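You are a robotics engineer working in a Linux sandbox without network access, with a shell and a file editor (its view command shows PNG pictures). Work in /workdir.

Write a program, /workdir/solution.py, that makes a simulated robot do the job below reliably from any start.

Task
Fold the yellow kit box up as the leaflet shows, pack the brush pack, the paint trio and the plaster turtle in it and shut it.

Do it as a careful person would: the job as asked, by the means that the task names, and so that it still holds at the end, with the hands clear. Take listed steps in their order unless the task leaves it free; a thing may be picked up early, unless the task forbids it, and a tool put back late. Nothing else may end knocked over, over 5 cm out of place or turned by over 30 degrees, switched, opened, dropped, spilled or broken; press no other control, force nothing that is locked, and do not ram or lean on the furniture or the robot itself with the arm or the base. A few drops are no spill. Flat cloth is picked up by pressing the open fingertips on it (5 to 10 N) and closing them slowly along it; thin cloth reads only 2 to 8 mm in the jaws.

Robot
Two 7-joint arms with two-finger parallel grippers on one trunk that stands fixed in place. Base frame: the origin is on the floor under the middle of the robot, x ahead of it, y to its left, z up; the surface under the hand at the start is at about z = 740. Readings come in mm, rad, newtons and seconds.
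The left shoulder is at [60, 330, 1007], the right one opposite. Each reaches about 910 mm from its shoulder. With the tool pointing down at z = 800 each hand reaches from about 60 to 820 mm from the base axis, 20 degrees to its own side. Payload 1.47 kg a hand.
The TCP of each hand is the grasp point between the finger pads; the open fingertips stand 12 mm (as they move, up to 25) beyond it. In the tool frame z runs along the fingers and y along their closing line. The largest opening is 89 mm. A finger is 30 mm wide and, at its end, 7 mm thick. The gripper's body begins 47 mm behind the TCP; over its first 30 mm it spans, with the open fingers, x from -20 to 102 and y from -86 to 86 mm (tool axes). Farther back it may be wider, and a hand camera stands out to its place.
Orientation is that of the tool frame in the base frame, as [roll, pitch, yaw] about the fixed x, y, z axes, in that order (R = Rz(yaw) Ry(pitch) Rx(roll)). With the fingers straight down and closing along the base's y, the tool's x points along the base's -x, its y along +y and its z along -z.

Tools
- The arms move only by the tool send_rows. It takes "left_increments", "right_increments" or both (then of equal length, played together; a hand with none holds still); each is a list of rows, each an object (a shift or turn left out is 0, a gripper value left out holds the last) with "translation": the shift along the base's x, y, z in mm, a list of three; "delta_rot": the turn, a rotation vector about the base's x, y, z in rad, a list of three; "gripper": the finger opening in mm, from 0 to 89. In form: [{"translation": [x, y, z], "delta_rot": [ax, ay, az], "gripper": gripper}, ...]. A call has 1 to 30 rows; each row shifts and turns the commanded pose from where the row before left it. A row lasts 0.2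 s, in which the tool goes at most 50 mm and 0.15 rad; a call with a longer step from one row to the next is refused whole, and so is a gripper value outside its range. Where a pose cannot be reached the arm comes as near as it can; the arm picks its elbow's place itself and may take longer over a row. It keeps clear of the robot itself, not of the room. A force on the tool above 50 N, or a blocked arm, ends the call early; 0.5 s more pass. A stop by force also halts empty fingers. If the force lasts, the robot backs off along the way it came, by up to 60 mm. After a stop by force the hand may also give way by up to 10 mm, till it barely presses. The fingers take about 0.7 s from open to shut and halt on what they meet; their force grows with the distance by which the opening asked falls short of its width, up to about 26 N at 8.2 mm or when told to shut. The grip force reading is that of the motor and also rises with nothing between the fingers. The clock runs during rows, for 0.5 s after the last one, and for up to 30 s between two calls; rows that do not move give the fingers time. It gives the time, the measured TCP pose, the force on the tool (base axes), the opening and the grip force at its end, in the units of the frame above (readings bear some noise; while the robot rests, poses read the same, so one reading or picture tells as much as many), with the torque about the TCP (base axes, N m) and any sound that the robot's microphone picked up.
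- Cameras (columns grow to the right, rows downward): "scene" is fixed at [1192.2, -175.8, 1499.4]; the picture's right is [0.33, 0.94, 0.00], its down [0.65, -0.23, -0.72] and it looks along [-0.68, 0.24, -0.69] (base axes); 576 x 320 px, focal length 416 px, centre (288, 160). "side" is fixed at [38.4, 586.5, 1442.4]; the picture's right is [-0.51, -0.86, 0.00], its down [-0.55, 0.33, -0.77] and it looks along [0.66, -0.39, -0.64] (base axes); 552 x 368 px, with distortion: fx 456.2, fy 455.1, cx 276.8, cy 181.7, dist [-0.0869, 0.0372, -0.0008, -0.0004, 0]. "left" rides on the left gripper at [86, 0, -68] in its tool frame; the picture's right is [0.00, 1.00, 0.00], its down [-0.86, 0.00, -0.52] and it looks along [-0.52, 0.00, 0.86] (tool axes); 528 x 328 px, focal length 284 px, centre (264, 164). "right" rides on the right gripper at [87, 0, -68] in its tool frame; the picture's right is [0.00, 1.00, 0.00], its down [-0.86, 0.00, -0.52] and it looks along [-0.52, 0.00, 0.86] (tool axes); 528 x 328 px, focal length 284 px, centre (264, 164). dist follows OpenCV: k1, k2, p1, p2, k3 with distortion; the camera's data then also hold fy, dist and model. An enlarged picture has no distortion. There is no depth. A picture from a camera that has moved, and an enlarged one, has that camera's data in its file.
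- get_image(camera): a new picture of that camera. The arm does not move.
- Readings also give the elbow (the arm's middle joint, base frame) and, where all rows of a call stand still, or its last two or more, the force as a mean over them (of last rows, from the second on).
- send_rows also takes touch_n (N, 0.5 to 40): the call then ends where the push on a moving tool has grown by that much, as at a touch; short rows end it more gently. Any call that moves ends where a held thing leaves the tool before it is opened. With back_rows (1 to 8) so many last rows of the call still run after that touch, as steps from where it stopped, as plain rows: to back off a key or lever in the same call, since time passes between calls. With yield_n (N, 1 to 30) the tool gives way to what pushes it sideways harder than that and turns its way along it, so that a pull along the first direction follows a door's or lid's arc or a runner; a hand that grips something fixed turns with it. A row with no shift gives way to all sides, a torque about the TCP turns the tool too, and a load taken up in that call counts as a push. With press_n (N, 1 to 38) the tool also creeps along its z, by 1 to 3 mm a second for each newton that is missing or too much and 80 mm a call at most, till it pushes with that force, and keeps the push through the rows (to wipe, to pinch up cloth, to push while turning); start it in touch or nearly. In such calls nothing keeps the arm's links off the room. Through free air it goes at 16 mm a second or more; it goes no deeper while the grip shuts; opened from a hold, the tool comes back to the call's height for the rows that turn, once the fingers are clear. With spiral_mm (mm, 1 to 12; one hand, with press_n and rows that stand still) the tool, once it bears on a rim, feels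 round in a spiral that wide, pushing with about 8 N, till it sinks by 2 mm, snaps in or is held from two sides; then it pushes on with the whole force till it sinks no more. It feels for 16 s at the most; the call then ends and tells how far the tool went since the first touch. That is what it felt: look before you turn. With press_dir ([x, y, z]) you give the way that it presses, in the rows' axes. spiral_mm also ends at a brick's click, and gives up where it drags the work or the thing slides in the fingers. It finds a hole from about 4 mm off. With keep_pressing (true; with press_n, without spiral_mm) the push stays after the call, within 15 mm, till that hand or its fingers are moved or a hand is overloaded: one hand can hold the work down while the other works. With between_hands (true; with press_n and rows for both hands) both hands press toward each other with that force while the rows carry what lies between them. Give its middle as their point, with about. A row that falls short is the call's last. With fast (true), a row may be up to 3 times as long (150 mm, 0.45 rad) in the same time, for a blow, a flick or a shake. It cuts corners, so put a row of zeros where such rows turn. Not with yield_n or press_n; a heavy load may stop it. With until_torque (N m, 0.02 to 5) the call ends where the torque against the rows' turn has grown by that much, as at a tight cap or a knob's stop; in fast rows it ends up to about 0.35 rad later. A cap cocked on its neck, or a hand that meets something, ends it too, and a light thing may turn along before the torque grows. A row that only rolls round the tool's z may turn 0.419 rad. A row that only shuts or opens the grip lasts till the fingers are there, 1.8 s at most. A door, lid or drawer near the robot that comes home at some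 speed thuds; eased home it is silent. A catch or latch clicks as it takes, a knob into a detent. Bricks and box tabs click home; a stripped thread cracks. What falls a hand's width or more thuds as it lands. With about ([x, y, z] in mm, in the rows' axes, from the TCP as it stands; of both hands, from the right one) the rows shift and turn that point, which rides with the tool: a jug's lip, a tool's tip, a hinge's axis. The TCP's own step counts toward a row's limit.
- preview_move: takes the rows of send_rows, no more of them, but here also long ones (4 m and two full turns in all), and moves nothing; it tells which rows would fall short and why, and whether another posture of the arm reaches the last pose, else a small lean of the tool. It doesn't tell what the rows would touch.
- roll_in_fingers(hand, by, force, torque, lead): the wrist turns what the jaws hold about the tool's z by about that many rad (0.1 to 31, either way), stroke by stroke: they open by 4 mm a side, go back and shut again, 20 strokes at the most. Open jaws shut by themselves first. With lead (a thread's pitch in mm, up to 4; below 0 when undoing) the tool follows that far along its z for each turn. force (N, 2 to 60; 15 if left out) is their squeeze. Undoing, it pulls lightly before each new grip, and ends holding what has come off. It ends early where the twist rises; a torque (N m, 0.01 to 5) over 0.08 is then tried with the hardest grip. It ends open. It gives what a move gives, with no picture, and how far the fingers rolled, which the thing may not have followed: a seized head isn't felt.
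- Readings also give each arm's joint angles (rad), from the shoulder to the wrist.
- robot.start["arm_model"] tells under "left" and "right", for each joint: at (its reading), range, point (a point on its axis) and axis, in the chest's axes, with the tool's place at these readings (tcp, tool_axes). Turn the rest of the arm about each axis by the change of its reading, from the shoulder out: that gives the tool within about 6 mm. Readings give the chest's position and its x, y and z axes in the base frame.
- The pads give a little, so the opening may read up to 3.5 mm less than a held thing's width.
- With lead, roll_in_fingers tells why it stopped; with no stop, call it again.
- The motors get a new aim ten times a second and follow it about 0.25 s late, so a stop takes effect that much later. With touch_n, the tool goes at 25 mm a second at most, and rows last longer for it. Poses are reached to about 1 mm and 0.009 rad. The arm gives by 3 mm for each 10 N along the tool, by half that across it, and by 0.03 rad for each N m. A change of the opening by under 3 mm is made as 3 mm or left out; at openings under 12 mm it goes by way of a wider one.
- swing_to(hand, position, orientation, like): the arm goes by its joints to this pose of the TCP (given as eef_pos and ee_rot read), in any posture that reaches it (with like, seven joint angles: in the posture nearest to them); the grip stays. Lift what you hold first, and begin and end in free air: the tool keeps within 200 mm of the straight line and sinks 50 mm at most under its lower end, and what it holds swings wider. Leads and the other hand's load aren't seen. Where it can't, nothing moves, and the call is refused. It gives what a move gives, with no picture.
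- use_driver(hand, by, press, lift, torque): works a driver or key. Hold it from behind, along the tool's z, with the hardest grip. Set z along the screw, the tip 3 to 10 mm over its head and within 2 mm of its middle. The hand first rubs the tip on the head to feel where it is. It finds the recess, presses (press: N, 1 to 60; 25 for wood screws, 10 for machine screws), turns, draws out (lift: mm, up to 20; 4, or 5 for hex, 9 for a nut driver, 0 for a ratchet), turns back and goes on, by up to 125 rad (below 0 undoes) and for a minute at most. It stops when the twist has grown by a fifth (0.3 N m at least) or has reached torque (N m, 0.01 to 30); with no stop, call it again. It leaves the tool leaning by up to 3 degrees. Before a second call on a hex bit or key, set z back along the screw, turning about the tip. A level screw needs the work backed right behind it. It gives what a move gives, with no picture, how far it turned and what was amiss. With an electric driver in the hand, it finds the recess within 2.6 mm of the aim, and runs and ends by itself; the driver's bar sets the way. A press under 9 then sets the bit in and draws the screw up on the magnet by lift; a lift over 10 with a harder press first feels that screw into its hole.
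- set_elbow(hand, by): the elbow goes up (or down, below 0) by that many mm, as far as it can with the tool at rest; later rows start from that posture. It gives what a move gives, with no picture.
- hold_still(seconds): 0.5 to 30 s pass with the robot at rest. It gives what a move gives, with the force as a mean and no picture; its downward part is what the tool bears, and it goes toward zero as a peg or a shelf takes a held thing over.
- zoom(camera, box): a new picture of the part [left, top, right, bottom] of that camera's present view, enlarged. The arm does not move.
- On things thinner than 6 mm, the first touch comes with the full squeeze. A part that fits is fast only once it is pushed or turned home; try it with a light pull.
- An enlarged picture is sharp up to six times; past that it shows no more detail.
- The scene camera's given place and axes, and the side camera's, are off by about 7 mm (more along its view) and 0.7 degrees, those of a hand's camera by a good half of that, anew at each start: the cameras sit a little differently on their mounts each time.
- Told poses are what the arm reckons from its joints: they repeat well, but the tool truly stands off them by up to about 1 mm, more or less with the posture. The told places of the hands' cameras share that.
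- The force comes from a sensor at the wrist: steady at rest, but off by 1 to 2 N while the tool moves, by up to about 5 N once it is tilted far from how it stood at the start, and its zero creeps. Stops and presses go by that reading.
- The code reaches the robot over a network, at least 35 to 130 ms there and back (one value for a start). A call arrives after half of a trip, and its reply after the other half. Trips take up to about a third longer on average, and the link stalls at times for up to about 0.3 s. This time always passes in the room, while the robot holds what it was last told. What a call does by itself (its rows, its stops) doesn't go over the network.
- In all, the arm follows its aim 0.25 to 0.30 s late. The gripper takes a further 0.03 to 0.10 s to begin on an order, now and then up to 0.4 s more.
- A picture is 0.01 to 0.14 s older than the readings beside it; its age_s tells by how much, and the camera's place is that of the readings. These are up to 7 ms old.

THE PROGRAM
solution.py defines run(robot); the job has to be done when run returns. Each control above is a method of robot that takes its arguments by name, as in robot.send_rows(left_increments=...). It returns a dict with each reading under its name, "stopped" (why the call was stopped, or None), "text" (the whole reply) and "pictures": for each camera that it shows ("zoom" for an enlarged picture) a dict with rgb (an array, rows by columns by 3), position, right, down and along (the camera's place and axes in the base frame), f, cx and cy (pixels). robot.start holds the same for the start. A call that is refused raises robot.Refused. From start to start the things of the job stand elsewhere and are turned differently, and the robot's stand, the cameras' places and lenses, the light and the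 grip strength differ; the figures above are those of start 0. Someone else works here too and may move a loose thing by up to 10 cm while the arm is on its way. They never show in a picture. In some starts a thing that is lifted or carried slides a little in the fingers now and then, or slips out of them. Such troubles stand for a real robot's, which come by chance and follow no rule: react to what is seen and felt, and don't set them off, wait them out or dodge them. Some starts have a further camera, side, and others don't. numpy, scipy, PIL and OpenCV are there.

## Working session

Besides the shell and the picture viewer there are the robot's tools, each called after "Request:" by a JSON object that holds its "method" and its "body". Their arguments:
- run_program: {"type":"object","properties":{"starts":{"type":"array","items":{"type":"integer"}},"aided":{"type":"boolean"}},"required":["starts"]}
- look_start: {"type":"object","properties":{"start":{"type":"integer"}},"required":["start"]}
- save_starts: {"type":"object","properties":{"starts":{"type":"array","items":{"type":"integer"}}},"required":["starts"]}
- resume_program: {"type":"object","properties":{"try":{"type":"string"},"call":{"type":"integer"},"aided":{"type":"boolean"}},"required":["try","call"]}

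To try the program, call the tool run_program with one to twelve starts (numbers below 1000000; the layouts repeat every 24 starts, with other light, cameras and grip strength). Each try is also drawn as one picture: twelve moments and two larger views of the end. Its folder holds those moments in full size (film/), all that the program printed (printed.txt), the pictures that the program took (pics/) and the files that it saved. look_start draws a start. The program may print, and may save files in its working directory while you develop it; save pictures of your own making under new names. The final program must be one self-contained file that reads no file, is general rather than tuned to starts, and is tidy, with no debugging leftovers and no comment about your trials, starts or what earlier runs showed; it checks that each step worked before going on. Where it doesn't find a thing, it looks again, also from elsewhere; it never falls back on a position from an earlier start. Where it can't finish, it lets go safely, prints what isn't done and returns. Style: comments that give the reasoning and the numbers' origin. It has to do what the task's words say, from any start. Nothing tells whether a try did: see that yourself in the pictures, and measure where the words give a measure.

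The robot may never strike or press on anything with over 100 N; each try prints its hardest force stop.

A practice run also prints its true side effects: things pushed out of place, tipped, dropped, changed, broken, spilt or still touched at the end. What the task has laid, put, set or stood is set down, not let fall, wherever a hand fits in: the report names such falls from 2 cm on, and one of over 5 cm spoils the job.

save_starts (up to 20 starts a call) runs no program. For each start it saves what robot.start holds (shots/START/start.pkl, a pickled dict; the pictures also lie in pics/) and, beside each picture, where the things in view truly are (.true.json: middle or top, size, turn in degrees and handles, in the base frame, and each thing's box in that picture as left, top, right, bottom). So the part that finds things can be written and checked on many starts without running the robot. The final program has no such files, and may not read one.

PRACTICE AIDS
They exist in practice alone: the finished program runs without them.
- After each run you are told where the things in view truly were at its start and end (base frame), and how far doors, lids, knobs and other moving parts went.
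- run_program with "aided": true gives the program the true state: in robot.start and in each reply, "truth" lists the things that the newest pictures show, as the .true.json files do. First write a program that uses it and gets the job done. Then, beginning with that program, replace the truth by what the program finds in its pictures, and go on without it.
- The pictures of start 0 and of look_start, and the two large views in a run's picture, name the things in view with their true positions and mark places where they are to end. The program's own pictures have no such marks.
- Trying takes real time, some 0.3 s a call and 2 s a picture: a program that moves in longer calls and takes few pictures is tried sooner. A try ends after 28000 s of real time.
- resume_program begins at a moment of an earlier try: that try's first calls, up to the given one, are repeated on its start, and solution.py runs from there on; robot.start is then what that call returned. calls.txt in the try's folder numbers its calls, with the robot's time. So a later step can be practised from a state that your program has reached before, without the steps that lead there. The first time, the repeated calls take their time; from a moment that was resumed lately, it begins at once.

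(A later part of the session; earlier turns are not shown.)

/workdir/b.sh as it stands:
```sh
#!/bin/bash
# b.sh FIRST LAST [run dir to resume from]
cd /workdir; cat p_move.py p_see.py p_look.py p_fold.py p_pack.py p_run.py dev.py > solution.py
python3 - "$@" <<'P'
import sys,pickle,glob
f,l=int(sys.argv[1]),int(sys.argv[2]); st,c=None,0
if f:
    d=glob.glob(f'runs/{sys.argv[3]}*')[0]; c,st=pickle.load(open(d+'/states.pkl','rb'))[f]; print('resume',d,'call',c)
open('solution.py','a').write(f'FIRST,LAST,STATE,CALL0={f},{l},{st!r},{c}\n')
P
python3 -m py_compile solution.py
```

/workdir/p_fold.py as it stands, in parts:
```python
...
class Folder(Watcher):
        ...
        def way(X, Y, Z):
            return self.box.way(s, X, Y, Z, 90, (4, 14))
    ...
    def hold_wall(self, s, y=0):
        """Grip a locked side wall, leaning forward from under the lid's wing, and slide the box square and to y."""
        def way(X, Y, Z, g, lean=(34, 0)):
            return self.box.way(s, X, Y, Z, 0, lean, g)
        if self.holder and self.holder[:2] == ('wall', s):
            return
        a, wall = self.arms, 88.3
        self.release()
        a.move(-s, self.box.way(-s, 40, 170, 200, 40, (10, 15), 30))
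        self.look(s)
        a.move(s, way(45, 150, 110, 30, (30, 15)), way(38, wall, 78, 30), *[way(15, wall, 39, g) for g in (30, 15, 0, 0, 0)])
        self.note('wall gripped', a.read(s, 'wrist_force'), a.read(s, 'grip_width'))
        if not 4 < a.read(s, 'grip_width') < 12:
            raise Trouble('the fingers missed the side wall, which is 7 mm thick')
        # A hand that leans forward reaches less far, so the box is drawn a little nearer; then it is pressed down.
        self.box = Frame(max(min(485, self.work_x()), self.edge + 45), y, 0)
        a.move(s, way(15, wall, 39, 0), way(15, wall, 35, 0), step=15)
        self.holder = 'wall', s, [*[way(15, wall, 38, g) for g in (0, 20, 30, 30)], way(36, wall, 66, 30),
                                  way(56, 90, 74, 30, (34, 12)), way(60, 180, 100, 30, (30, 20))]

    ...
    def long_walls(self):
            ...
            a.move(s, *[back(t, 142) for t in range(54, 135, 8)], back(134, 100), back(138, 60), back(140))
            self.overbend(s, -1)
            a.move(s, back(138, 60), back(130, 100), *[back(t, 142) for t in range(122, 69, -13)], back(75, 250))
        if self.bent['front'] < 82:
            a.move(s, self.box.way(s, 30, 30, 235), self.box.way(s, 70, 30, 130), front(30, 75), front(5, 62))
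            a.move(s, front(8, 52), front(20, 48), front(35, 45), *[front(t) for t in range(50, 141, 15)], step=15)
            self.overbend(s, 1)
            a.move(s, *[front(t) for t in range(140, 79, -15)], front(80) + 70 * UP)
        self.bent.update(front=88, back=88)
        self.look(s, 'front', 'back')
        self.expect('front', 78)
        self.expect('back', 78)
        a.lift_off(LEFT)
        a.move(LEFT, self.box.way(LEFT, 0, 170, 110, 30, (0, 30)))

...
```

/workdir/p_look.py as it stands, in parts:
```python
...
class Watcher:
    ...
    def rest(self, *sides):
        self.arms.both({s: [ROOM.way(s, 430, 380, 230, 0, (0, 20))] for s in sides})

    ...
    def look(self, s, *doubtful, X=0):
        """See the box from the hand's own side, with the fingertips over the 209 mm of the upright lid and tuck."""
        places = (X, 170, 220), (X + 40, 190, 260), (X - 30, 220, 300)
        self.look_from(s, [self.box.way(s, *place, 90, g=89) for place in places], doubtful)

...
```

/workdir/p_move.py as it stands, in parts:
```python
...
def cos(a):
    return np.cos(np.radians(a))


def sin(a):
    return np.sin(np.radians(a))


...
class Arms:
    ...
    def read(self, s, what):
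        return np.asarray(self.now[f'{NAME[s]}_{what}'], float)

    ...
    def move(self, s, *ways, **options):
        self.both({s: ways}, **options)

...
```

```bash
        az = np.copysign(100, way[3]) if name == TURTLE and abs(wrap(way[3] - yaw)) < 90 else 0
        if np.abs(turned(way[4:6], -way[3]) - [NOD[name], 0]).max() > 3:
            az = way[3]  # the hand leans back for reach, and could not lean as much another way
        goal = self.parking_place(name, yaw + az - way[3])
        self.carry(np.r_[goal, way[2], az, turned(way[4:6], az - way[3]), way[6:]])
        self.lower()
        self.let_go()

    def clear_table(self):
        a = self.arms
        self.paint_side = LEFT if self.things[PAINT].xy[1] > 0 else RIGHT
        # The outer things go first, since the inner ones are carried past their places.
        for name in sorted(SOLIDS, key=lambda name: -abs(self.things[name].xy[1])):
            s = self.hand_for(name)
            for _ in range(6):
                if not (self.cells(name) & ~self.room()).any():
                    break
                try:
                    self.hover(name)
                    self.pick(name)
                    self.park()
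                except Lost:
                    a.move(s, a.shifted(s, g=a.at[s][6] + 12))
                a.move(s, within_reach(s, a.shifted(s, Z=80)))
                self.hover(name)
            else:
                raise Trouble(f'the {name} could not be put aside')
        self.rest(*NAME)

    def stowed(self, name):
        """Whether the thing lies at its berth, and clear of where the tuck and the wings go down inside the walls."""
        if name not in self.inside:
            return False
        place, (X, Y, *_) = self.inside[name], BERTH[name]
        outline = place.out(np.vstack(SOLIDS[name])[:, :2])
        near = np.linalg.norm(place.xy - [X, self.hand_for(name) * Y]) < 12
        return near and outline[:, 0].max() < 46 and np.abs(outline[:, 1]).max() < 81

    def stow(self, name, stack):
        """Bring the thing to its berth, from the table or from a wrong place in the box.

        If it comes to stand more than `stack` mm too high, it is on a wall or on another thing, and is taken back.
        """
        a, s = self.arms, self.hand_for(name)
        X, Y, az, lean = BERTH[name]

        def way(X, Y, Z, g=WIDTH[name] - 10, turn=0):
            return self.box.way(s, X, Y, Z, az + turn, lean, g)
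        if name in self.inside:
            # Between the walls the hand can't turn far; the closing jaws turn the thing the rest of the way.
            place, g = self.inside[name], WIDTH[name] + 11
            at = np.clip(place.xy * [1, s], [-16, -55], [max(X, 5), 55])
            turn = np.clip(wrap(2 * (s * place.yaw - az)) / 2, -30, 30)
            self.things[name] = Frame(*self.box.out(place.xy), self.box.yaw + place.yaw)
            a.move(s, way(30, 140, 200, g), way(30, 100, 90, g), way(*at, 70, g, turn))
            self.lift(name, way(*at, LOW[name] + CARD + 2, g, turn))
            path = [a.at[s], way(X, Y, 36)]
        else:
            a.move(s, self.box.way(s, 30, 260, 200, g=89))
            self.hover(name)
            fits = self.grasp(name)[1]
            self.pick(name)
            if not fits:
                self.park()
                return
            # It stays low till it is near the wall, so that it wouldn't fall far.
            path = [a.at[s], way(25, 200, 45), way(25, 170, OVER), way(max(X, 5), 100, OVER), way(X, Y, OVER)]
        self.carry(*path[1:])
        if self.lower() > stack:
            self.carry(*path[::-1])
            self.lower()
            self.let_go()
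            raise Lost
        self.let_go()

    def pack(self):
        a, hand = self.arms, None
        goes, mends = dict.fromkeys(BERTH, 0), dict.fromkeys(BERTH, 0)
        while True:
            # A thing that is in the box but a little off its berth is left so after two goes at mending that.
            left = [name for name in BERTH if not (self.stowed(name) or name in self.inside and mends[name] == 2)]
            if not left:
                return
            name, s = left[0], self.hand_for(left[0])
            goes[name] += 1
            mends[name] += name in self.inside and mends[name] < 2
            if goes[name] > 8:
                raise Trouble(f'the {name} could not be packed')
            y = None if name in self.inside else self.clear_y(name)
            if y is not None:
                self.hold_wall(LEFT if y > self.box.xy[1] else RIGHT, y)
                self.release()
            if y is not None or s != hand:
                self.rest(-s)
                self.look_in(s)
            hand, doubted = s, []
            try:
                self.stow(name, stack=10 if goes[name] < 4 else 30)
            except Lost:
                doubted = list(self.inside)
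            # Out by the way it came, and see where the thing is; after a mishap, the others in the box too.
            g, Y = max(a.at[s][6], WIDTH[name] + 5), max(s * self.box.into(a.at[s][:2])[1], 100)
            a.move(s, a.shifted(s, g=g), a.shifted(s, max(TABLE + 75 - a.at[s][2], 0), g=g),
                   *[within_reach(s, self.box.way(s, 30, *at, *BERTH[name][2:], g)) for at in ((Y, 90), (Y + 40, 200))])
            view = self.look_in(s)
            for other in {name, *doubted}:
                if not self.spot(other, [view]) and other == name and name in doubted:
                    self.search(name)
            self.note('packed', name, self.box.into(self.things[name].xy), wrap(self.things[name].yaw - self.box.yaw), self.stowed(name))
E
cat > p_run.py <<'E'


# ---------------------------------------------------------------------------------------------------- the job

class Job(Packer):
    def steps(self):
        """The leaflet's order. Each step looks at what is done already, so it can be begun again."""
        return [('finding the blank and the things', self.take_bearings),
                ('making room', self.clear_table),
                ('squaring the blank', self.align),
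                ('raising the front and back walls', self.long_walls),
                ('folding the right ears in', lambda: self.ears(RIGHT)),
                ('folding the left ears in', lambda: self.ears(LEFT)),
                ('locking the left side wall', lambda: self.side_wall(LEFT)),
                ('locking the right side wall', lambda: self.side_wall(RIGHT)),
                ('packing the three things', self.pack),
                ('bending the tuck', self.tuck),
                ('bending the left wing', lambda: self.wing(LEFT)),
                ('bending the right wing', lambda: self.wing(RIGHT)),
                ('shutting the lid', self.shut)]

    def withdraw(self):
        """Set down what is carried, let go of the card and take both hands clear, from wherever a step broke off."""
        a, self.holder = self.arms, None
        with suppress(Trouble, Lost, self.robot.Refused):
            if self.load:
                self.lower()
                self.let_go()
        self.load = None
        for s in NAME:
            with suppress(Trouble, self.robot.Refused):
                # Back along the fingers, as they may be under a flap or astride a wall.
                back = a.pose(s)[1].apply([0, 0, -15]).tolist()
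                a.at[s][6] = g = float(min(a.read(s, 'grip_width') + 20, 89))
                a.send({s: [{'gripper': g}] * 3 + [{'translation': back}] * 4})
                a.resync(s)
                a.go({s: [within_reach(s, a.shifted(s, Z=240))]})
        for s in NAME:
            with suppress(Trouble, self.robot.Refused):
                self.rest(s)

    def attempt(self, what, step):
        for _ in range(3):
            try:
                step()
                return True
            except (Trouble, self.robot.Refused) as trouble:
                print(f'While {what}: {trouble}.')
                self.note('TROUBLE', repr(trouble)[:200], [f'{f.name}:{f.lineno}' for f in _tb.extract_tb(trouble.__traceback__)][1:])
                self.withdraw()
        return False


def run(robot):
    job = Job(robot)
    steps = job.steps()
    for k, (what, step) in enumerate(steps):
        if not job.attempt(what, step):
            print('Not done: ' + '; '.join(what for what, _ in steps[k:]) + '.')
            return
    print('The box is folded, packed and shut.')
E
sed -i 's/^import re$/import re\nfrom contextlib import suppress/' p_move.py
python3 - <<'E'
s=open('dev.py').read()
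s=s.replace('''            _,views,first,doubt,coarse,err,n,stray=a; b=t.get('yellow kit box'); x=np.r_[s.box.xy,s.box.yaw]
''','''            _,views,first,doubt,X,merit,creases=a; b=t.get('yellow kit box'); x=X[:3]
''').replace("creases=list(s.bent),doubt","creases=creases,doubt").replace("for k,v in s.bent.items()),f'n={n} stray={stray:.3f}')","for k,v in zip(creases,X[3:])),f'merit={merit}')")
s=s.replace("('robot','arms','box','things')","('robot','arms','box','things','inside')").replace("d['at']=s.arms.at","d['inside']={k:(*f.xy,f.yaw) for k,f in s.inside.items()}; d['at']=s.arms.at")
s=s.replace("s.things={k:Frame(*v) for k,v in d['things'].items()}","s.things={k:Frame(*v) for k,v in d['things'].items()}; s.inside={k:Frame(*v) for k,v in d.get('inside',{}).items()}")
s=s.replace("""file=LOG); step()
""","""file=LOG)
                if not j.attempt(what,step): raise Trouble('gave up')
""")
open('dev.py','w').write(s)
E
cat > final.sh <<'E'
#!/bin/bash
# the finished program: the parts without their notes
cd /workdir; cat p_move.py p_see.py p_look.py p_fold.py p_pack.py p_run.py | grep -v '^ *self\.note(' > solution.py; python3 -m py_compile solution.py; python3 -m pyflakes solution.py 2>/dev/null; wc solution.py
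E
chmod +x final.sh; ./final.sh; awk 'length>130' solution.py; ./b.sh 0 12; cat t5.py; cat lr.py
```

```text
 1501 10137 74146 solution.py
        a.move(s, *[way(90.8 + 46 * cos(t) + sin(t), 1 + 46 * sin(t) - cos(t), 35 + t / 9, 85) for t in (40, 60, 75, 90)], step=15)
from lr import *
import sys,os,time
PARTS='p_move.py p_see.py p_look.py p_fold.py p_pack.py p_run.py dev.py'.split()
ns=load(*PARTS); st,first,last=map(int,sys.argv[1:4])
r=lsim.Robot(st,seed=st); r.eye=lsim.A([330,-330,250]); r.snaps=sys.argv[4].split(',') if len(sys.argv)>4 else ()
d=f'/tmp/l{st}'; os.makedirs(d,exist_ok=True); os.chdir(d)
old=pickle.load(open('all.pkl','rb')) if os.path.exists('all.pkl') else {}
ns.update(FIRST=first,LAST=last)
if first: r.load(f'{d}/ls_{first}.pkl'); ns['STATE']=old[first][1]
sv=r.save; r.save=lambda f: sv(f.replace('/tmp',d))
t0=time.time(); ns['run'](r); r.report(); old.update(pickle.load(open('states.pkl','rb'))); pickle.dump(old,open('all.pkl','wb')); print('real',round(time.time()-t0))
if r.film: r.sheet('/workdir/v/a.png')
import pickle,lsim,sys,importlib
def load(*parts):
    src=''.join(open(p).read() for p in parts); open('/tmp/sol_l.py','w').write(src); ns={}; exec(compile(src,'/tmp/sol_l.py','exec'),ns); return ns
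PARK={'brush pack':(500,-400,0),'paint trio':(620,-400,0),'plaster turtle':(560,400,0)}
```

```bash
cd /workdir && python3 - <<'E'
s=open('p_fold.py').read()
s=s.replace('''        a.move(-s, self.box.way(-s, 40, 170, 200, 40, (10, 15), 30))
        self.look(s)
        a.move(s, way(45, 150, 110, 30, (30, 15)), way(38, wall, 78, 30), *[way(15, wall, 39, g) for g in (30, 15, 0, 0, 0)])
''','''        self.rest(-s)
        self.look(s)
        a.move(s, self.box.way(s, 40, 170, 200, 40, (10, 15), 30), way(45, 150, 110, 30, (30, 15)), way(38, wall, 78, 30),
               *[way(15, wall, 39, g) for g in (30, 15, 0, 0, 0)])
''')
s=s.replace("self.bent.update(front=88, back=88)","self.bent.update(front=88, back=88, lid=0)")
s=s.replace('''        a.move(s, *[way(90.8 + 46 * cos(t) + sin(t), 1 + 46 * sin(t) - cos(t), 35 + t / 9, 85) for t in (40, 60, 75, 90)], step=15)
''','''        a.move(s, *[way(90.8 + 46 * cos(t) + sin(t), 1 + 46 * sin(t) - cos(t), 35 + t / 9, 85) for t in (40, 60, 75, 90)],
               step=15)
''')
open('p_fold.py','w').write(s)
E
./b.sh 0 12; (timeout 500 python3 t5.py 10 0 12; cut -c1-170 /tmp/l10/notes.txt | grep -v -e " vee " -e " top " -e carried | tail -70)
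```

```text
While locking the left side wall: the tabs of the side wall do not click home.
While locking the right side wall: a move was cut short (force above 50 N (right)).
While locking the right side wall: the tabs of the side wall do not click home.
While packing the three things: the way with the brush pack was blocked (right hand out of reach: row 21 short 28 0.01 q=[ 0.9  1.3 -0.1  0.4 -0.   1.5  2.9] p=[565. 222. 847.]).
While packing the three things: a move was cut short (right hand out of reach: row 15 short 28 0.01 q=[ 0.9  1.2 -0.1  0.6  0.   1.4  3. ] p=[562. 229. 845.]).
While packing the three things: a move was cut short (right hand out of reach: row 15 short 28 0.00 q=[ 0.9  1.2 -0.   0.6 -0.1  1.4  3. ] p=[561. 228. 845.]).
ERR 8 packing the three things [] Trouble('gave up')
t=770 calls=485 pics=65 maxF=67 minarm=(np.float64(-1.8508872034800703), 'lump', 'body', 330) hits= {('left link1', 'front wall'): np.float64(19.4), ('left body', 'tuck flap'): np.float64(5.5), ('right body', 'tuck flap'): np.float64(9.2), ('left body', 'right lid wing'): np.float64(7.1), ('right knuckle1', 'left back ear'): np.float64(12.4), ('left lump', 'lid'): np.float64(19.9), ('left lump', 'tuck flap'): np.float64(21.6), ('right body', 'lid'): np.float64(7.8), ('left body', 'right wall top'): np.float64(24.9), ('right knuckle1', 'left inner wall'): np.float64(21.5), ('right lump', 'tuck flap'): np.float64(33.2), ('left link-1', 'lid'): np.float64(0.4), ('right lump', 'left lid wing'): np.float64(16.3), ('left wrist', 'tuck flap'): np.float64(0.7), ('right lump', 'lid'): np.float64(26.4), ('left body', 'lid'): np.float64(3.5), ('right body', 'front wall'): np.float64(19.5), ('right body', 'left wall top'): np.float64(24.4), ('right link1', 'left lid wing'): np.float64(5.1)}
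real 228
330 t511 over [-0.  -2.8  3.8] | front=81 back=81 lid=16 tuck=3 Lw=8 Rfe=148 Rbe=148 Ro=104 Rt=54 Ri=122 Rw=6 box=521,55,-0,-7,0.1
336 t519 rolled [0.6 3.  4.7] | front=81 back=81 lid=16 tuck=3 Lw=8 Rfe=86 Rbe=97 Ro=65 Rt=57 Ri=126 Rw=6 box=521,55,-0,-7,0.1
338 t524 palm 18 14 [0.4 2.  2.1] 14.169361263213549  | front=83 back=81 lid=15 tuck=3 Lw=8 Rfe=90 Rbe=98 Ro=80 Rt=57 Ri=126 Rw=6 box=511,40,-0,-10,0.1
339 t526 palm 14.7 0 [2.  2.  6.3] 6.115470758216265  | front=83 back=84 lid=14 tuck=3 Lw=8 Rfe=90 Rbe=100 Ro=87 Rt=47 Ri=135 Rw=5 box=506,30,0,-7,0.1
340 t528 palm 1.6 0 [ 0.8 -4.  20.4] 5.938452305174009  | front=88 back=87 lid=15 tuck=3 Lw=8 Rfe=90 Rbe=101 Ro=87 Rt=46 Ri=136 Rw=5 box=509,31,-0,-7,0.1
341 t530 palm -3.8 12 [  2.2 -10.1  31.9] 12.111723844186383  | front=88 back=91 lid=15 tuck=3 Lw=8 Rfe=93 Rbe=105 Ro=83 Rt=53 Ri=129 Rw=5 box=510,34,-0,-8,0.1
342 t532 palm -2.7 0 [ 2.9  2.3 35. ] 7.620970691859963  | front=88 back=91 lid=7 tuck=3 Lw=8 Rfe=90 Rbe=101 Ro=85 Rt=53 Ri=129 Rw=7 box=510,33,-0,-8,0.1
343 t534 palm 0.0 0 [ 3.9  2.6 24. ] 7.5088895852686095  | front=88 back=91 lid=5 tuck=4 Lw=8 Rfe=90 Rbe=101 Ro=85 Rt=54 Ri=129 Rw=9 box=510,32,-0,-8,0.1
344 t536 palm -3.3 12 [-1.  -8.7 35.9] 12.043402255772031  | front=89 back=91 lid=15 tuck=4 Lw=8 Rfe=92 Rbe=104 Ro=82 Rt=56 Ri=126 Rw=6 box=511,34,-0,-8,0.0
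345 t538 palm 0.0 0 [ 4.8  4.4 24.3] 7.271249797654164  | front=89 back=91 lid=5 tuck=4 Lw=8 Rfe=90 Rbe=101 Ro=86 Rt=56 Ri=127 Rw=8 box=510,33,-0,-8,0.1
346 t540 palm -3.1 0 [ 3.8  1.2 28.9] 7.192197500674092  | front=89 back=91 lid=4 tuck=4 Lw=8 Rfe=90 Rbe=101 Ro=86 Rt=59 Ri=124 Rw=8 box=511,32,-0,-8,0.1
347 t542 palm -3.7 12 [-7.3 -8.2 37.2] 12.050352691750936  | front=90 back=91 lid=15 tuck=4 Lw=8 Rfe=91 Rbe=103 Ro=82 Rt=59 Ri=124 Rw=6 box=510,35,-0,-8,0.0
348 t544 palm 0.3 0 [ 2.6  8.  20.6] 7.3722026183553835  | front=90 back=91 lid=6 tuck=4 Lw=8 Rfe=90 Rbe=101 Ro=86 Rt=59 Ri=124 Rw=8 box=510,33,-0,-8,0.1
349 t546 palm -4.9 0 [ 1.3  2.  31.8] 7.281672135318074  | front=90 back=91 lid=5 tuck=4 Lw=8 Rfe=90 Rbe=101 Ro=86 Rt=59 Ri=124 Rw=9 box=510,33,-0,-8,0.1
   STOP 350 force above 50 N (right)
350 t548 palm -3.9 12 [-1.5  0.4  3.7] 12.077738738813716  | front=89 back=91 lid=15 tuck=4 Lw=8 Rfe=91 Rbe=101 Ro=81 Rt=58 Ri=125 Rw=6 box=510,37,0,-9,0.2
351 t550 palm 2.1 0 [ 8.6 14.7 16.1] 7.336596309971205  | front=88 back=91 lid=6 tuck=4 Lw=8 Rfe=90 Rbe=100 Ro=86 Rt=59 Ri=124 Rw=8 box=508,34,-0,-8,0.0
352 t552 palm -5.6 0 [-1.1  3.1 36.3] 7.260291132748298  | front=88 back=90 lid=6 tuck=4 Lw=8 Rfe=90 Rbe=100 Ro=86 Rt=59 Ri=124 Rw=9 box=509,33,-0,-8,0.1
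353 t554 palm -2.2 12 [-2.6 -7.3 38.3] 12.027497267885144  | front=88 back=92 lid=15 tuck=4 Lw=8 Rfe=91 Rbe=102 Ro=81 Rt=58 Ri=124 Rw=6 box=509,35,-0,-8,0.1
354 t557 palm 2.4 0 [ 5.1  9.7 17.1] 7.3569871793804955  | front=88 back=91 lid=6 tuck=4 Lw=8 Rfe=90 Rbe=100 Ro=86 Rt=59 Ri=124 Rw=8 box=508,34,-0,-8,0.1
355 t559 palm -4.7 0 [ 3.5  2.3 39.7] 7.2039379759847  | front=88 back=91 lid=4 tuck=4 Lw=8 Rfe=90 Rbe=101 Ro=86 Rt=60 Ri=123 Rw=9 box=509,33,-0,-8,0.1
356 t561 palm 0.7 12 [ 3.4 -4.6 21.2] 12.051665889873206  | front=88 back=92 lid=15 tuck=4 Lw=8 Rfe=91 Rbe=102 Ro=82 Rt=59 Ri=124 Rw=6 box=509,35,-0,-8,0.1
357 t563 palm -4.2 0 [ 0.2  2.1 38.2] 7.444023956899726  | front=88 back=92 lid=7 tuck=4 Lw=8 Rfe=90 Rbe=100 Ro=86 Rt=59 Ri=124 Rw=7 box=509,34,-0,-8,0.1
358 t565 palm 0.3 0 [ 5.5  5.  24.6] 7.365339120623844  | front=88 back=91 lid=5 tuck=4 Lw=8 Rfe=90 Rbe=100 Ro=86 Rt=59 Ri=124 Rw=9 box=508,33,-0,-8,0.1
   STOP 359 force above 50 N (right)
359 t566 palm -2.7 12 [-1.3 -0.1  2.5] 12.138185327309683  | front=87 back=90 lid=13 tuck=4 Lw=8 Rfe=90 Rbe=100 Ro=81 Rt=59 Ri=124 Rw=6 box=509,35,0,-8,0.1
362 t569 locked  | front=83 back=85 lid=14 tuck=4 Lw=8 Rfe=90 Rbe=97 Ro=59 Rt=57 Ri=123 Rw=6 box=501,42,3,-10,3.6
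362 t569 TROUBLE Trouble('the tabs of the side wall do not click home') ['<lambda>:1486', 'side_wall:1114', 'lock_side:1096'] | front=83 back=85 lid=14 tuck=4 Lw=8 Rfe=90
370 t583 seen [509.7  41.3  -9.2] ERR[-0.6  0.2  0.1] moved[-17.9  14.3  -4.4] Ri=43 Rbe=87 Rfe=88 front=81 back=84 tuck=5 lid=12 Ro=52 Rt=58 merit=[-29, -29, 104] | fron
373 t587 hold [-1.1  0.7 15.7] [ 0.9 -3.5  0.1] | front=82 back=84 lid=14 tuck=4 Lw=8 Rfe=91 Rbe=97 Ro=53 Rt=56 Ri=122 Rw=6 box=512,38,-0,-8,0.1
375 t590 seen [512.3  34.2  -8.3] ERR[ 1.   0.5 -0. ] moved[ 2.6 -7.1  0.9] Ro=50 Rt=60 Ri=43 Rbe=87 Rfe=88 front=83 back=87 tuck=5 lid=12 merit=[107, 128, 118] | front=8
380 t602 seated | front=84 back=86 lid=15 tuck=3 Lw=7 Rfe=94 Rbe=96 Ro=48 Rt=56 Ri=121 Rw=5 box=508,26,-0,-10,0.1
382 t605 seen [506.8  25.2  -9.7] ERR[-0.3 -0.9 -0.1] moved[-5.5 -9.  -1.4] Ro=49 Rt=103 Ri=75 Rbe=87 Rfe=88 front=83 back=87 tuck=-8 lid=15 merit=[67, 67, 152] | front=8
386 t614 rolled [-0.1 -1.4  1. ] | front=83 back=85 lid=15 tuck=4 Lw=7 Rfe=102 Rbe=102 Ro=88 Rt=57 Ri=125 Rw=5 box=505,27,-0,-10,0.1
388 t618 palm 18 14 [-0.2 -0.9  0.7] 14.0318473708075  | front=83 back=84 lid=16 tuck=4 Lw=7 Rfe=99 Rbe=99 Ro=87 Rt=57 Ri=125 Rw=5 box=503,28,-0,-12,0.1
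389 t620 palm 13.9 0 [-1.4  8.8 11. ] 6.418771870965243  | front=83 back=84 lid=16 tuck=4 Lw=7 Rfe=91 Rbe=90 Ro=87 Rt=47 Ri=135 Rw=5 box=503,28,-0,-12,0.1
390 t622 palm 3.4 0 [ 3.  -0.2 36.2] 6.543904322508523  | front=83 back=86 lid=17 tuck=4 Lw=7 Rfe=91 Rbe=91 Ro=88 Rt=46 Ri=136 Rw=5 box=504,28,-0,-11,0.1
   HEARD 391 click, click
391 t624 palm 6.8 12 [ 6.8 -5.  19.8] 12.312908934719124 click, click | front=84 back=87 lid=17 tuck=4 Lw=7 Rfe=97 Rbe=96 Ro=86 Rt=91 Ri=92 Rw=5 box=504,28,-0,-11,0.1
394 t628 locked click, click | front=83 back=84 lid=15 tuck=4 Lw=7 Rfe=99 Rbe=99 Ro=87 Rt=89 Ri=94 Rw=5 box=504,28,-0,-11,0.1
397 t631 seen [502.2  27.6 -11.3] ERR[-0.1 -0.4 -0.3] moved[-4.6  2.4 -1.5] front=83 back=86 tuck=-9 lid=16 merit=[131, 131, 131] | front=83 back=85 lid=15 tuck=4 Lw=7 Rw
== 8 packing the three things (call 399)
402 t639 seen [499.3  31.2 -10.1] ERR[ 0.2 -4.1  0.1] moved[-2.8  3.6  1.2] front=84 back=84 tuck=-1 lid=17 merit=[219, 219, 219] | front=83 back=85 lid=15 tuck=4 Lw=7 Rw
405 t643 spot brush pack 0.97[ 835.  -331.2]-36 true [835.0, -331.0, 748.0] -36.0 0.0 | front=83 back=85 lid=15 tuck=4 Lw=7 Rw=5 box=499,35,0,-10,0.1
407 t643 spot brush pack 0.97[ 835.1 -331.5]-36 true [835.0, -331.0, 748.0] -36.0 0.0 | front=83 back=85 lid=15 tuck=4 Lw=7 Rw=5 box=499,35,0,-10,0.1
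409 t646 gripped 22.906426392878437 26.0 [-0.2 -0.2  0.4] | front=83 back=85 lid=15 tuck=4 Lw=7 Rw=5 box=499,35,0,-10,0.1
416 t659 seen [499.9  31.4 -10.2] ERR[ 0.8 -3.9 -0. ] moved[ 0.5  0.2 -0.2] front=85 back=84 tuck=1 lid=16 merit=[214, 214, 214] | front=83 back=85 lid=15 tuck=4 Lw=8 Rw=
416 t659 spot brush pack  true [558.2, -339.5, 748.0] -35.6 0.0 | front=83 back=85 lid=15 tuck=4 Lw=8 Rw=5 box=499,35,0,-10,0.1
416 t659 packed brush pack [ 123.5 -354.8] -25.8 False true [558.2, -339.5, 748.0] -35.6 0.0 | front=83 back=85 lid=15 tuck=4 Lw=8 Rw=5 box=499,35,0,-10,0.1
419 t662 spot brush pack 0.97[ 557.8 -339.5]-36 true [558.2, -339.5, 748.0] -35.6 0.0 | front=83 back=85 lid=15 tuck=4 Lw=8 Rw=5 box=499,35,0,-10,0.1
421 t663 spot brush pack 0.90[ 559.7 -340.9]-36 true [558.2, -339.5, 748.0] -35.6 0.0 | front=83 back=85 lid=15 tuck=4 Lw=8 Rw=5 box=499,35,0,-10,0.1
423 t666 gripped 21.842772587986225 26.0 [-0.3  0.   0.1] | front=83 back=85 lid=15 tuck=4 Lw=8 Rw=5 box=499,35,0,-10,0.1
432 t686 seen [513.4 131.7 -20.3] ERR[ 0.1 -0.3 -0. ] moved[ 13.6 100.3 -10.1] front=83 back=86 tuck=-0 lid=15 merit=[-296, 178, 178] | front=83 back=84 lid=15 tuck=7 Lw=
432 t686 spot brush pack  true [558.5, -339.4, 748.0] -36.0 0.0 | front=83 back=84 lid=15 tuck=7 Lw=8 Rw=6 box=513,132,0,-20,0.1
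432 t686 packed brush pack [ 205.4 -426.3] -15.7 False true [558.5, -339.4, 748.0] -36.0 0.0 | front=83 back=84 lid=15 tuck=7 Lw=8 Rw=6 box=513,132,0,-20,0.1
435 t689 spot brush pack 0.97[ 558.1 -339.5]-36 true [558.5, -339.4, 748.0] -36.0 0.0 | front=83 back=84 lid=15 tuck=7 Lw=8 Rw=6 box=513,132,0,-20,0.1
437 t690 spot brush pack 0.98[ 558.4 -339.9]-36 true [558.5, -339.4, 748.0] -36.0 0.0 | front=83 back=84 lid=15 tuck=7 Lw=8 Rw=6 box=513,132,0,-20,0.1
439 t693 gripped 21.84254040464083 26.0 [-0.3 -0.1 -0.3] | front=83 back=84 lid=15 tuck=7 Lw=8 Rw=6 box=513,132,0,-20,0.1
448 t714 seen [551.5 243.5 -29.9] ERR[ 0.3 -0.   0.1] moved[ 38.  111.7  -9.6] front=83 back=86 tuck=6 lid=15 merit=[-462, 188, 200] | front=83 back=83 lid=16 tuck=12 Lw=
448 t714 spot brush pack  true [558.6, -339.4, 748.0] -36.0 0.0 | front=83 back=83 lid=16 tuck=12 Lw=8 Rw=6 box=551,244,0,-30,0.1
448 t714 packed brush pack [ 296.4 -501.9] -6.1 False true [558.6, -339.4, 748.0] -36.0 0.0 | front=83 back=83 lid=16 tuck=12 Lw=8 Rw=6 box=551,244,0,-30,0.1
451 t717 spot brush pack 0.97[ 558.3 -339.5]-36 true [558.6, -339.4, 748.0] -36.0 0.0 | front=83 back=83 lid=16 tuck=12 Lw=8 Rw=6 box=551,244,0,-30,0.1
453 t718 spot brush pack 0.98[ 558.6 -339.8]-36 true [558.6, -339.4, 748.0] -36.0 0.0 | front=83 back=83 lid=16 tuck=12 Lw=8 Rw=6 box=551,244,0,-30,0.1
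455 t721 gripped 21.842459227954905 26.0 [ 0.1 -0.1 -0.2] | front=83 back=83 lid=16 tuck=12 Lw=8 Rw=6 box=551,244,0,-30,0.1
457 t727 TROUBLE Trouble('the way with the brush pack was blocked (right hand out of reach: row 21 short 28 0.01 q=[ 0.9  1.3 -0.1  0.4 -0.   1.5  2.9] p=[565. 222. 847.]
468 t742 seen [580.  302.  -33.5] ERR[0.3 0.2 0.1] moved[28.6 58.5 -3.6] front=82 back=86 tuck=6 lid=15 merit=[223, 222, 222] | front=83 back=83 lid=17 tuck=12 Lw=8 Rw=6 
469 t746 TROUBLE Trouble('a move was cut short (right hand out of reach: row 15 short 28 0.01 q=[ 0.9  1.2 -0.1  0.6  0.   1.4  3. ] p=[562. 229. 845.])') ['pack:1460', '
478 t760 seen [579.9 300.9 -33.7] ERR[ 0.1 -3.6 -0.1] moved[-0.2 -1.  -0.2] front=85 back=83 tuck=7 lid=15 merit=[211, 211, 141] | front=83 back=83 lid=14 tuck=12 Lw=8 Rw
479 t764 TROUBLE Trouble('a move was cut short (right hand out of reach: row 15 short 28 0.00 q=[ 0.9  1.2 -0.   0.6 -0.1  1.4  3. ] p=[561. 228. 845.])') ['pack:1460', '
ERR 8 packing the three things [] Trouble('gave up')
```

```bash
cd /workdir && ls && wc -l p_*.py dev.py && cat b.sh final.sh
```

```text
__pycache__
b.sh
dev.py
dev_c8.py
e1.py
e10.py
e11.py
e12.py
e13.py
e14.py
e15.py
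e16.py
e17.py
e18.py
e19.py
e2.py
e20.py
e21.py
e22.py
e23.py
e24.py
e25.py
e26.py
e3.py
e4.py
e5.py
e6.py
e7.py
e8.py
e9.py
film.py
final.sh
lay.py
lib.py
lk.py
log.json
lr.py
lsim.py
lsim_old.py
mk.sh
mv.py
ortho.py
p_fold.py
p_fold_c10.py
p_fold_c11.py
p_fold_c12.py
p_fold_c8.py
p_fold_old.py
p_look.py
p_look_c11.py
p_look_c12.py
p_move.py
p_move_c12.py
p_pack.py
p_pack_c11.py
p_pack_c12.py
p_pack_c8.py
p_run.py
p_run_c11.py
p_run_c12.py
p_see.py
p_see_c12.py
pics
pp.sh
runs
sheet.py
shots
solution.py
st.py
start0
t1.py
t2.py
t3.py
t4.py
t5.py
tl.py
v
vf.py
vt.py
vt1.py
vt2.py
vt3.py
vt4.py
vv.py
x.sh
   516 p_fold.py
   431 p_fold_c10.py
   426 p_fold_c11.py
   429 p_fold_c12.py
   374 p_fold_c8.py
   186 p_fold_old.py
   184 p_look.py
   160 p_look_c11.py
   174 p_look_c12.py
   223 p_move.py
   173 p_move_c12.py
   261 p_pack.py
   197 p_pack_c11.py
   197 p_pack_c12.py
    34 p_pack_c8.py
    61 p_run.py
    69 p_run_c11.py
    69 p_run_c12.py
   287 p_see.py
   261 p_see_c12.py
    68 dev.py
  4780 total
#!/bin/bash
# b.sh FIRST LAST [run dir to resume from]
cd /workdir; cat p_move.py p_see.py p_look.py p_fold.py p_pack.py p_run.py dev.py > solution.py
python3 - "$@" <<'P'
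import sys,pickle,glob
f,l=int(sys.argv[1]),int(sys.argv[2]); st,c=None,0
if f:
    d=glob.glob(f'runs/{sys.argv[3]}*')[0]; c,st=pickle.load(open(d+'/states.pkl','rb'))[f]; print('resume',d,'call',c)
open('solution.py','a').write(f'FIRST,LAST,STATE,CALL0={f},{l},{st!r},{c}\n')
P
python3 -m py_compile solution.py
#!/bin/bash
# the finished program: the parts without their notes
cd /workdir; cat p_move.py p_see.py p_look.py p_fold.py p_pack.py p_run.py | grep -v '^ *self\.note(' > solution.py; python3 -m py_compile solution.py; python3 -m pyflakes solution.py 2>/dev/null; wc solution.py
```

```bash
cd /workdir && cat p_move.py
```

```text
"""Fold the yellow kit box as its leaflet shows, pack the three things in it and shut it.

The blank is first slid square before the robot, with its lid toward it. From then on one hand holds the work
while the other folds. Folded card springs back, so each crease is bent well past the angle that it is to keep.
After each fold a model of the blank is fitted to a picture of a hand's camera: that tells where the box now
stands and whether the fold has stayed.

Units are mm, degrees and newtons. In the box's frame X runs from the middle of its floor to the front wall, away
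from the robot, Y runs to the robot's left and Z is the height over the table. Moves on the right are the mirror
images of those on the left.
"""
import re
from contextlib import suppress

import cv2
import numpy as np
from scipy.optimize import least_squares
from scipy.spatial.transform import Rotation as Rot

LEFT, RIGHT = 1, -1
NAME = {LEFT: 'left', RIGHT: 'right'}
SHOULDER = {s: np.array([60., s * 330]) for s in NAME}
TABLE = 740.
CARD = 1.8  # the card's thickness


class Trouble(Exception):
    """A step could not be done."""


def cos(a):
    return np.cos(np.radians(a))


def sin(a):
    return np.sin(np.radians(a))


def wrap(a):
    return (a + 180) % 360 - 180


def turned(v, a):
    return np.asarray(v, float) @ np.array([[cos(a), sin(a)], [-sin(a), cos(a)]])


def unit(v):
    return v / np.linalg.norm(v)


# ---------------------------------------------------------------------------------------------------- moving
#
# Folding is done with the fingertips, not with the TCP, so a way point is [x, y, z, az, lean x, lean y, g, pad]:
#   x, y, z  the place of the fingertips;
#   az       the heading of the hand's camera; at 0 it is ahead of the hand and the fingers close along y;
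#   lean     the way in which the hand leans from upright, as a level vector whose length is the angle;
#   g        the opening;
#   pad      0 to place the point between the fingertips, 1 or -1 to place the one or the other pad.
UP = np.eye(8)[2]


def fingertip(g):
    """How far the fingertips stand beyond the TCP: they swing on 55 mm links, from 12 mm when open to 25 mm."""
    return np.sqrt(55 ** 2 - (g / 2 - 9) ** 2) - 29.8


def tip_offset(way):
    return [0, way[7] * way[6] / 2, fingertip(way[6])]


def tcp_of(way):
    R = Rot.from_rotvec(np.radians([-way[5], way[4], 0])) * Rot.from_euler('xz', [180, way[3]], degrees=True)
    return way[:3] - R.apply(tip_offset(way)), R


def within_reach(s, way):
    """Lean the hand back toward its shoulder where it must: upright it reaches 720 mm, and 4.6 mm more a degree."""
    out = way[:2] - SHOULDER[s]
    needed = min((np.linalg.norm(out) - 705 + .25 * max(way[2] - TABLE - 70, 0)) / 4.6, 25)
    way[4:6] -= unit(out) * max(needed + way[4:6] @ unit(out), 0)
    return way


class Frame:
    """A place and a heading on the table."""

    def __init__(self, x=0., y=0., yaw=0.):
        self.xy, self.yaw = np.array([x, y], float), float(yaw)

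    @property
    def pose(self):
        return np.r_[self.xy, self.yaw]

    def out(self, p):
        return self.xy + turned(p, self.yaw)

    def into(self, p):
        return turned(p - self.xy, -self.yaw)

    def way(self, s, X, Y, Z, az=0, lean=(0, 0), g=0, pad=0):
        """A way point, given for the left hand in this frame, for hand s in the base frame."""
        return np.array([*self.out([X, s * Y]), TABLE + Z, s * az + self.yaw,
                         *turned([lean[0], s * lean[1]], self.yaw), g, s * pad])


ROOM = Frame()


class Arms:
    """Takes the hands along way points. `at` holds each hand's last way point, `aim` its commanded TCP pose."""

    def __init__(self, robot):
        self.robot, self.now = robot, robot.start
        self.at, self.aim, self.heard, self.amiss = {}, {}, '', ''
        for s in NAME:
            self.at[s] = np.array([0, 0, 0, s * 45, 0, 0, self.read(s, 'grip_width'), 0.])
            self.resync(s)

    def read(self, s, what):
        return np.asarray(self.now[f'{NAME[s]}_{what}'], float)

    def pose(self, s):
        return self.read(s, 'eef_pos'), Rot.from_euler('xyz', self.read(s, 'ee_rot'))

    def measured(self, s):
        """The way point at which the hand truly stands."""
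        p, R = self.pose(s)
        way = self.at[s].copy()
        up = -R.apply([0, 0, 1])
        way[4:6] = up[:2] * np.degrees(np.arccos(np.clip(up[2], -1, 1))) / max(np.hypot(*up[:2]), 1e-9)
        x = (Rot.from_rotvec(np.radians([way[5], -way[4], 0])) * R).apply([1, 0, 0])
        way[3] += wrap(np.degrees(np.arctan2(x[1], x[0])) - way[3])
        way[:3] = p + R.apply(tip_offset(way))
        return way

    def resync(self, s):
        self.at[s], self.aim[s] = self.measured(s), self.pose(s)
        self.at[s][6] += 1e-6  # a stop may have halted the fingers: this has the next row order the opening anew

    def take(self, reply):
        self.now = reply
        self.heard += reply.get('heard', '')
        self.amiss = reply['stopped'] or '; '.join(f'{key}: {value}' for key, value in reply.items() if 'reach' in key)

    def send(self, rows, **options):
        self.take(self.robot.send_rows(**{NAME[s] + '_increments': rows[s] for s in rows}, **options))

    def wait(self, seconds):
        self.take(self.robot.hold_still(seconds=seconds))

    def row(self, s, way):
        p, R = tcp_of(way)
        row = {'translation': (p - self.aim[s][0]).tolist(), 'delta_rot': (R * self.aim[s][1].inv()).as_rotvec().tolist()}
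        if way[6] != self.at[s][6]:
            row['gripper'] = round(float(way[6]), 2)
        self.at[s], self.aim[s] = way, (p, R)
        return row

    def tracks(self, paths, step):
        """Cut the paths into rows of `step` mm and 8 degrees at most; a row may have 50 mm and 8.6 degrees."""
        def fine(ways):
            poses = [tcp_of(way) for way in ways]
            return np.abs(ways[1, 3:6] - ways[0, 3:6]).max() < 30 and all(
                np.linalg.norm(q[0] - p[0]) <= step + .01 and np.degrees((q[1] * p[1].inv()).magnitude()) <= 8.01
                for p, q in zip(poses, poses[1:]))
        tracks = {s: [self.at[s]] for s in paths}
        for ways in zip(*paths.values()):
            cuts, n = None, 0
            while cuts is None or not all(map(fine, cuts)):
                n += 1
                cuts = [np.linspace(tracks[s][-1], way, n + 1) for s, way in zip(paths, ways)]
            for s, cut in zip(paths, cuts):
                tracks[s] += list(cut[1:])
        return {s: track[1:] for s, track in tracks.items()}

    def go(self, paths, step=45, carrying=False, **options):
        """Play paths of equal length for one hand or both; False if they were cut short, with the reason in `amiss`."""
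        tracks = self.tracks(paths, step)
        count = len(next(iter(tracks.values())))
        for done in range(0, count, 30):
            try:
                self.send({s: [self.row(s, way) for way in track[done:done + 30]] for s, track in tracks.items()}, **options)
            except self.robot.Refused:
                for s in paths:
                    self.resync(s)
                raise
            if self.amiss:
                # A stop sets the commanded poses of both hands to the measured ones.
                for s in NAME if self.now['stopped'] else paths:
                    self.resync(s)
                if carrying or 'held thing' not in self.amiss:
                    return False
                # Card that slides off the fingers counts as a lost load: go on with the row that was broken off.
                done += max(int(re.search(r'row (\d+)', self.amiss).group(1)) - 1, 1)
                return done >= count or self.go({s: track[done:] for s, track in tracks.items()}, step + 1, **options)
        return True

    def both(self, paths, **options):
        if not self.go(paths, **options):
            raise Trouble(f'a move was cut short ({self.amiss})')

    def move(self, s, *ways, **options):
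        self.both({s: ways}, **options)

    def swing(self, s, way):
        """Go by the joints into a posture with the elbow up and no joint near its limit."""
        p, R = tcp_of(way)
        self.take(self.robot.swing_to(hand=NAME[s], position=p.tolist(), orientation=R.as_euler('xyz').tolist(),
                                      like=[0, -.2, 0, 1.9, 0, 1.3, 0]))
        self.at[s], self.aim[s] = way, (p, R)

    def lift_off(self, *sides):
        """End a press. It has shifted the commanded pose, so the hand rises by plain rows and is read again."""
        self.send({s: [{'translation': [0, 0, 12]}] * 2 for s in sides})
        for s in sides:
            self.resync(s)

    def shifted(self, s, dz=0, Z=None, g=None):
        """The hand's way point, raised by dz or brought to height Z, and with opening g."""
        way = self.at[s].copy()
        way[2] = way[2] + dz if Z is None else TABLE + Z
        way[6] = way[6] if g is None else min(g, 89)
        return way
```

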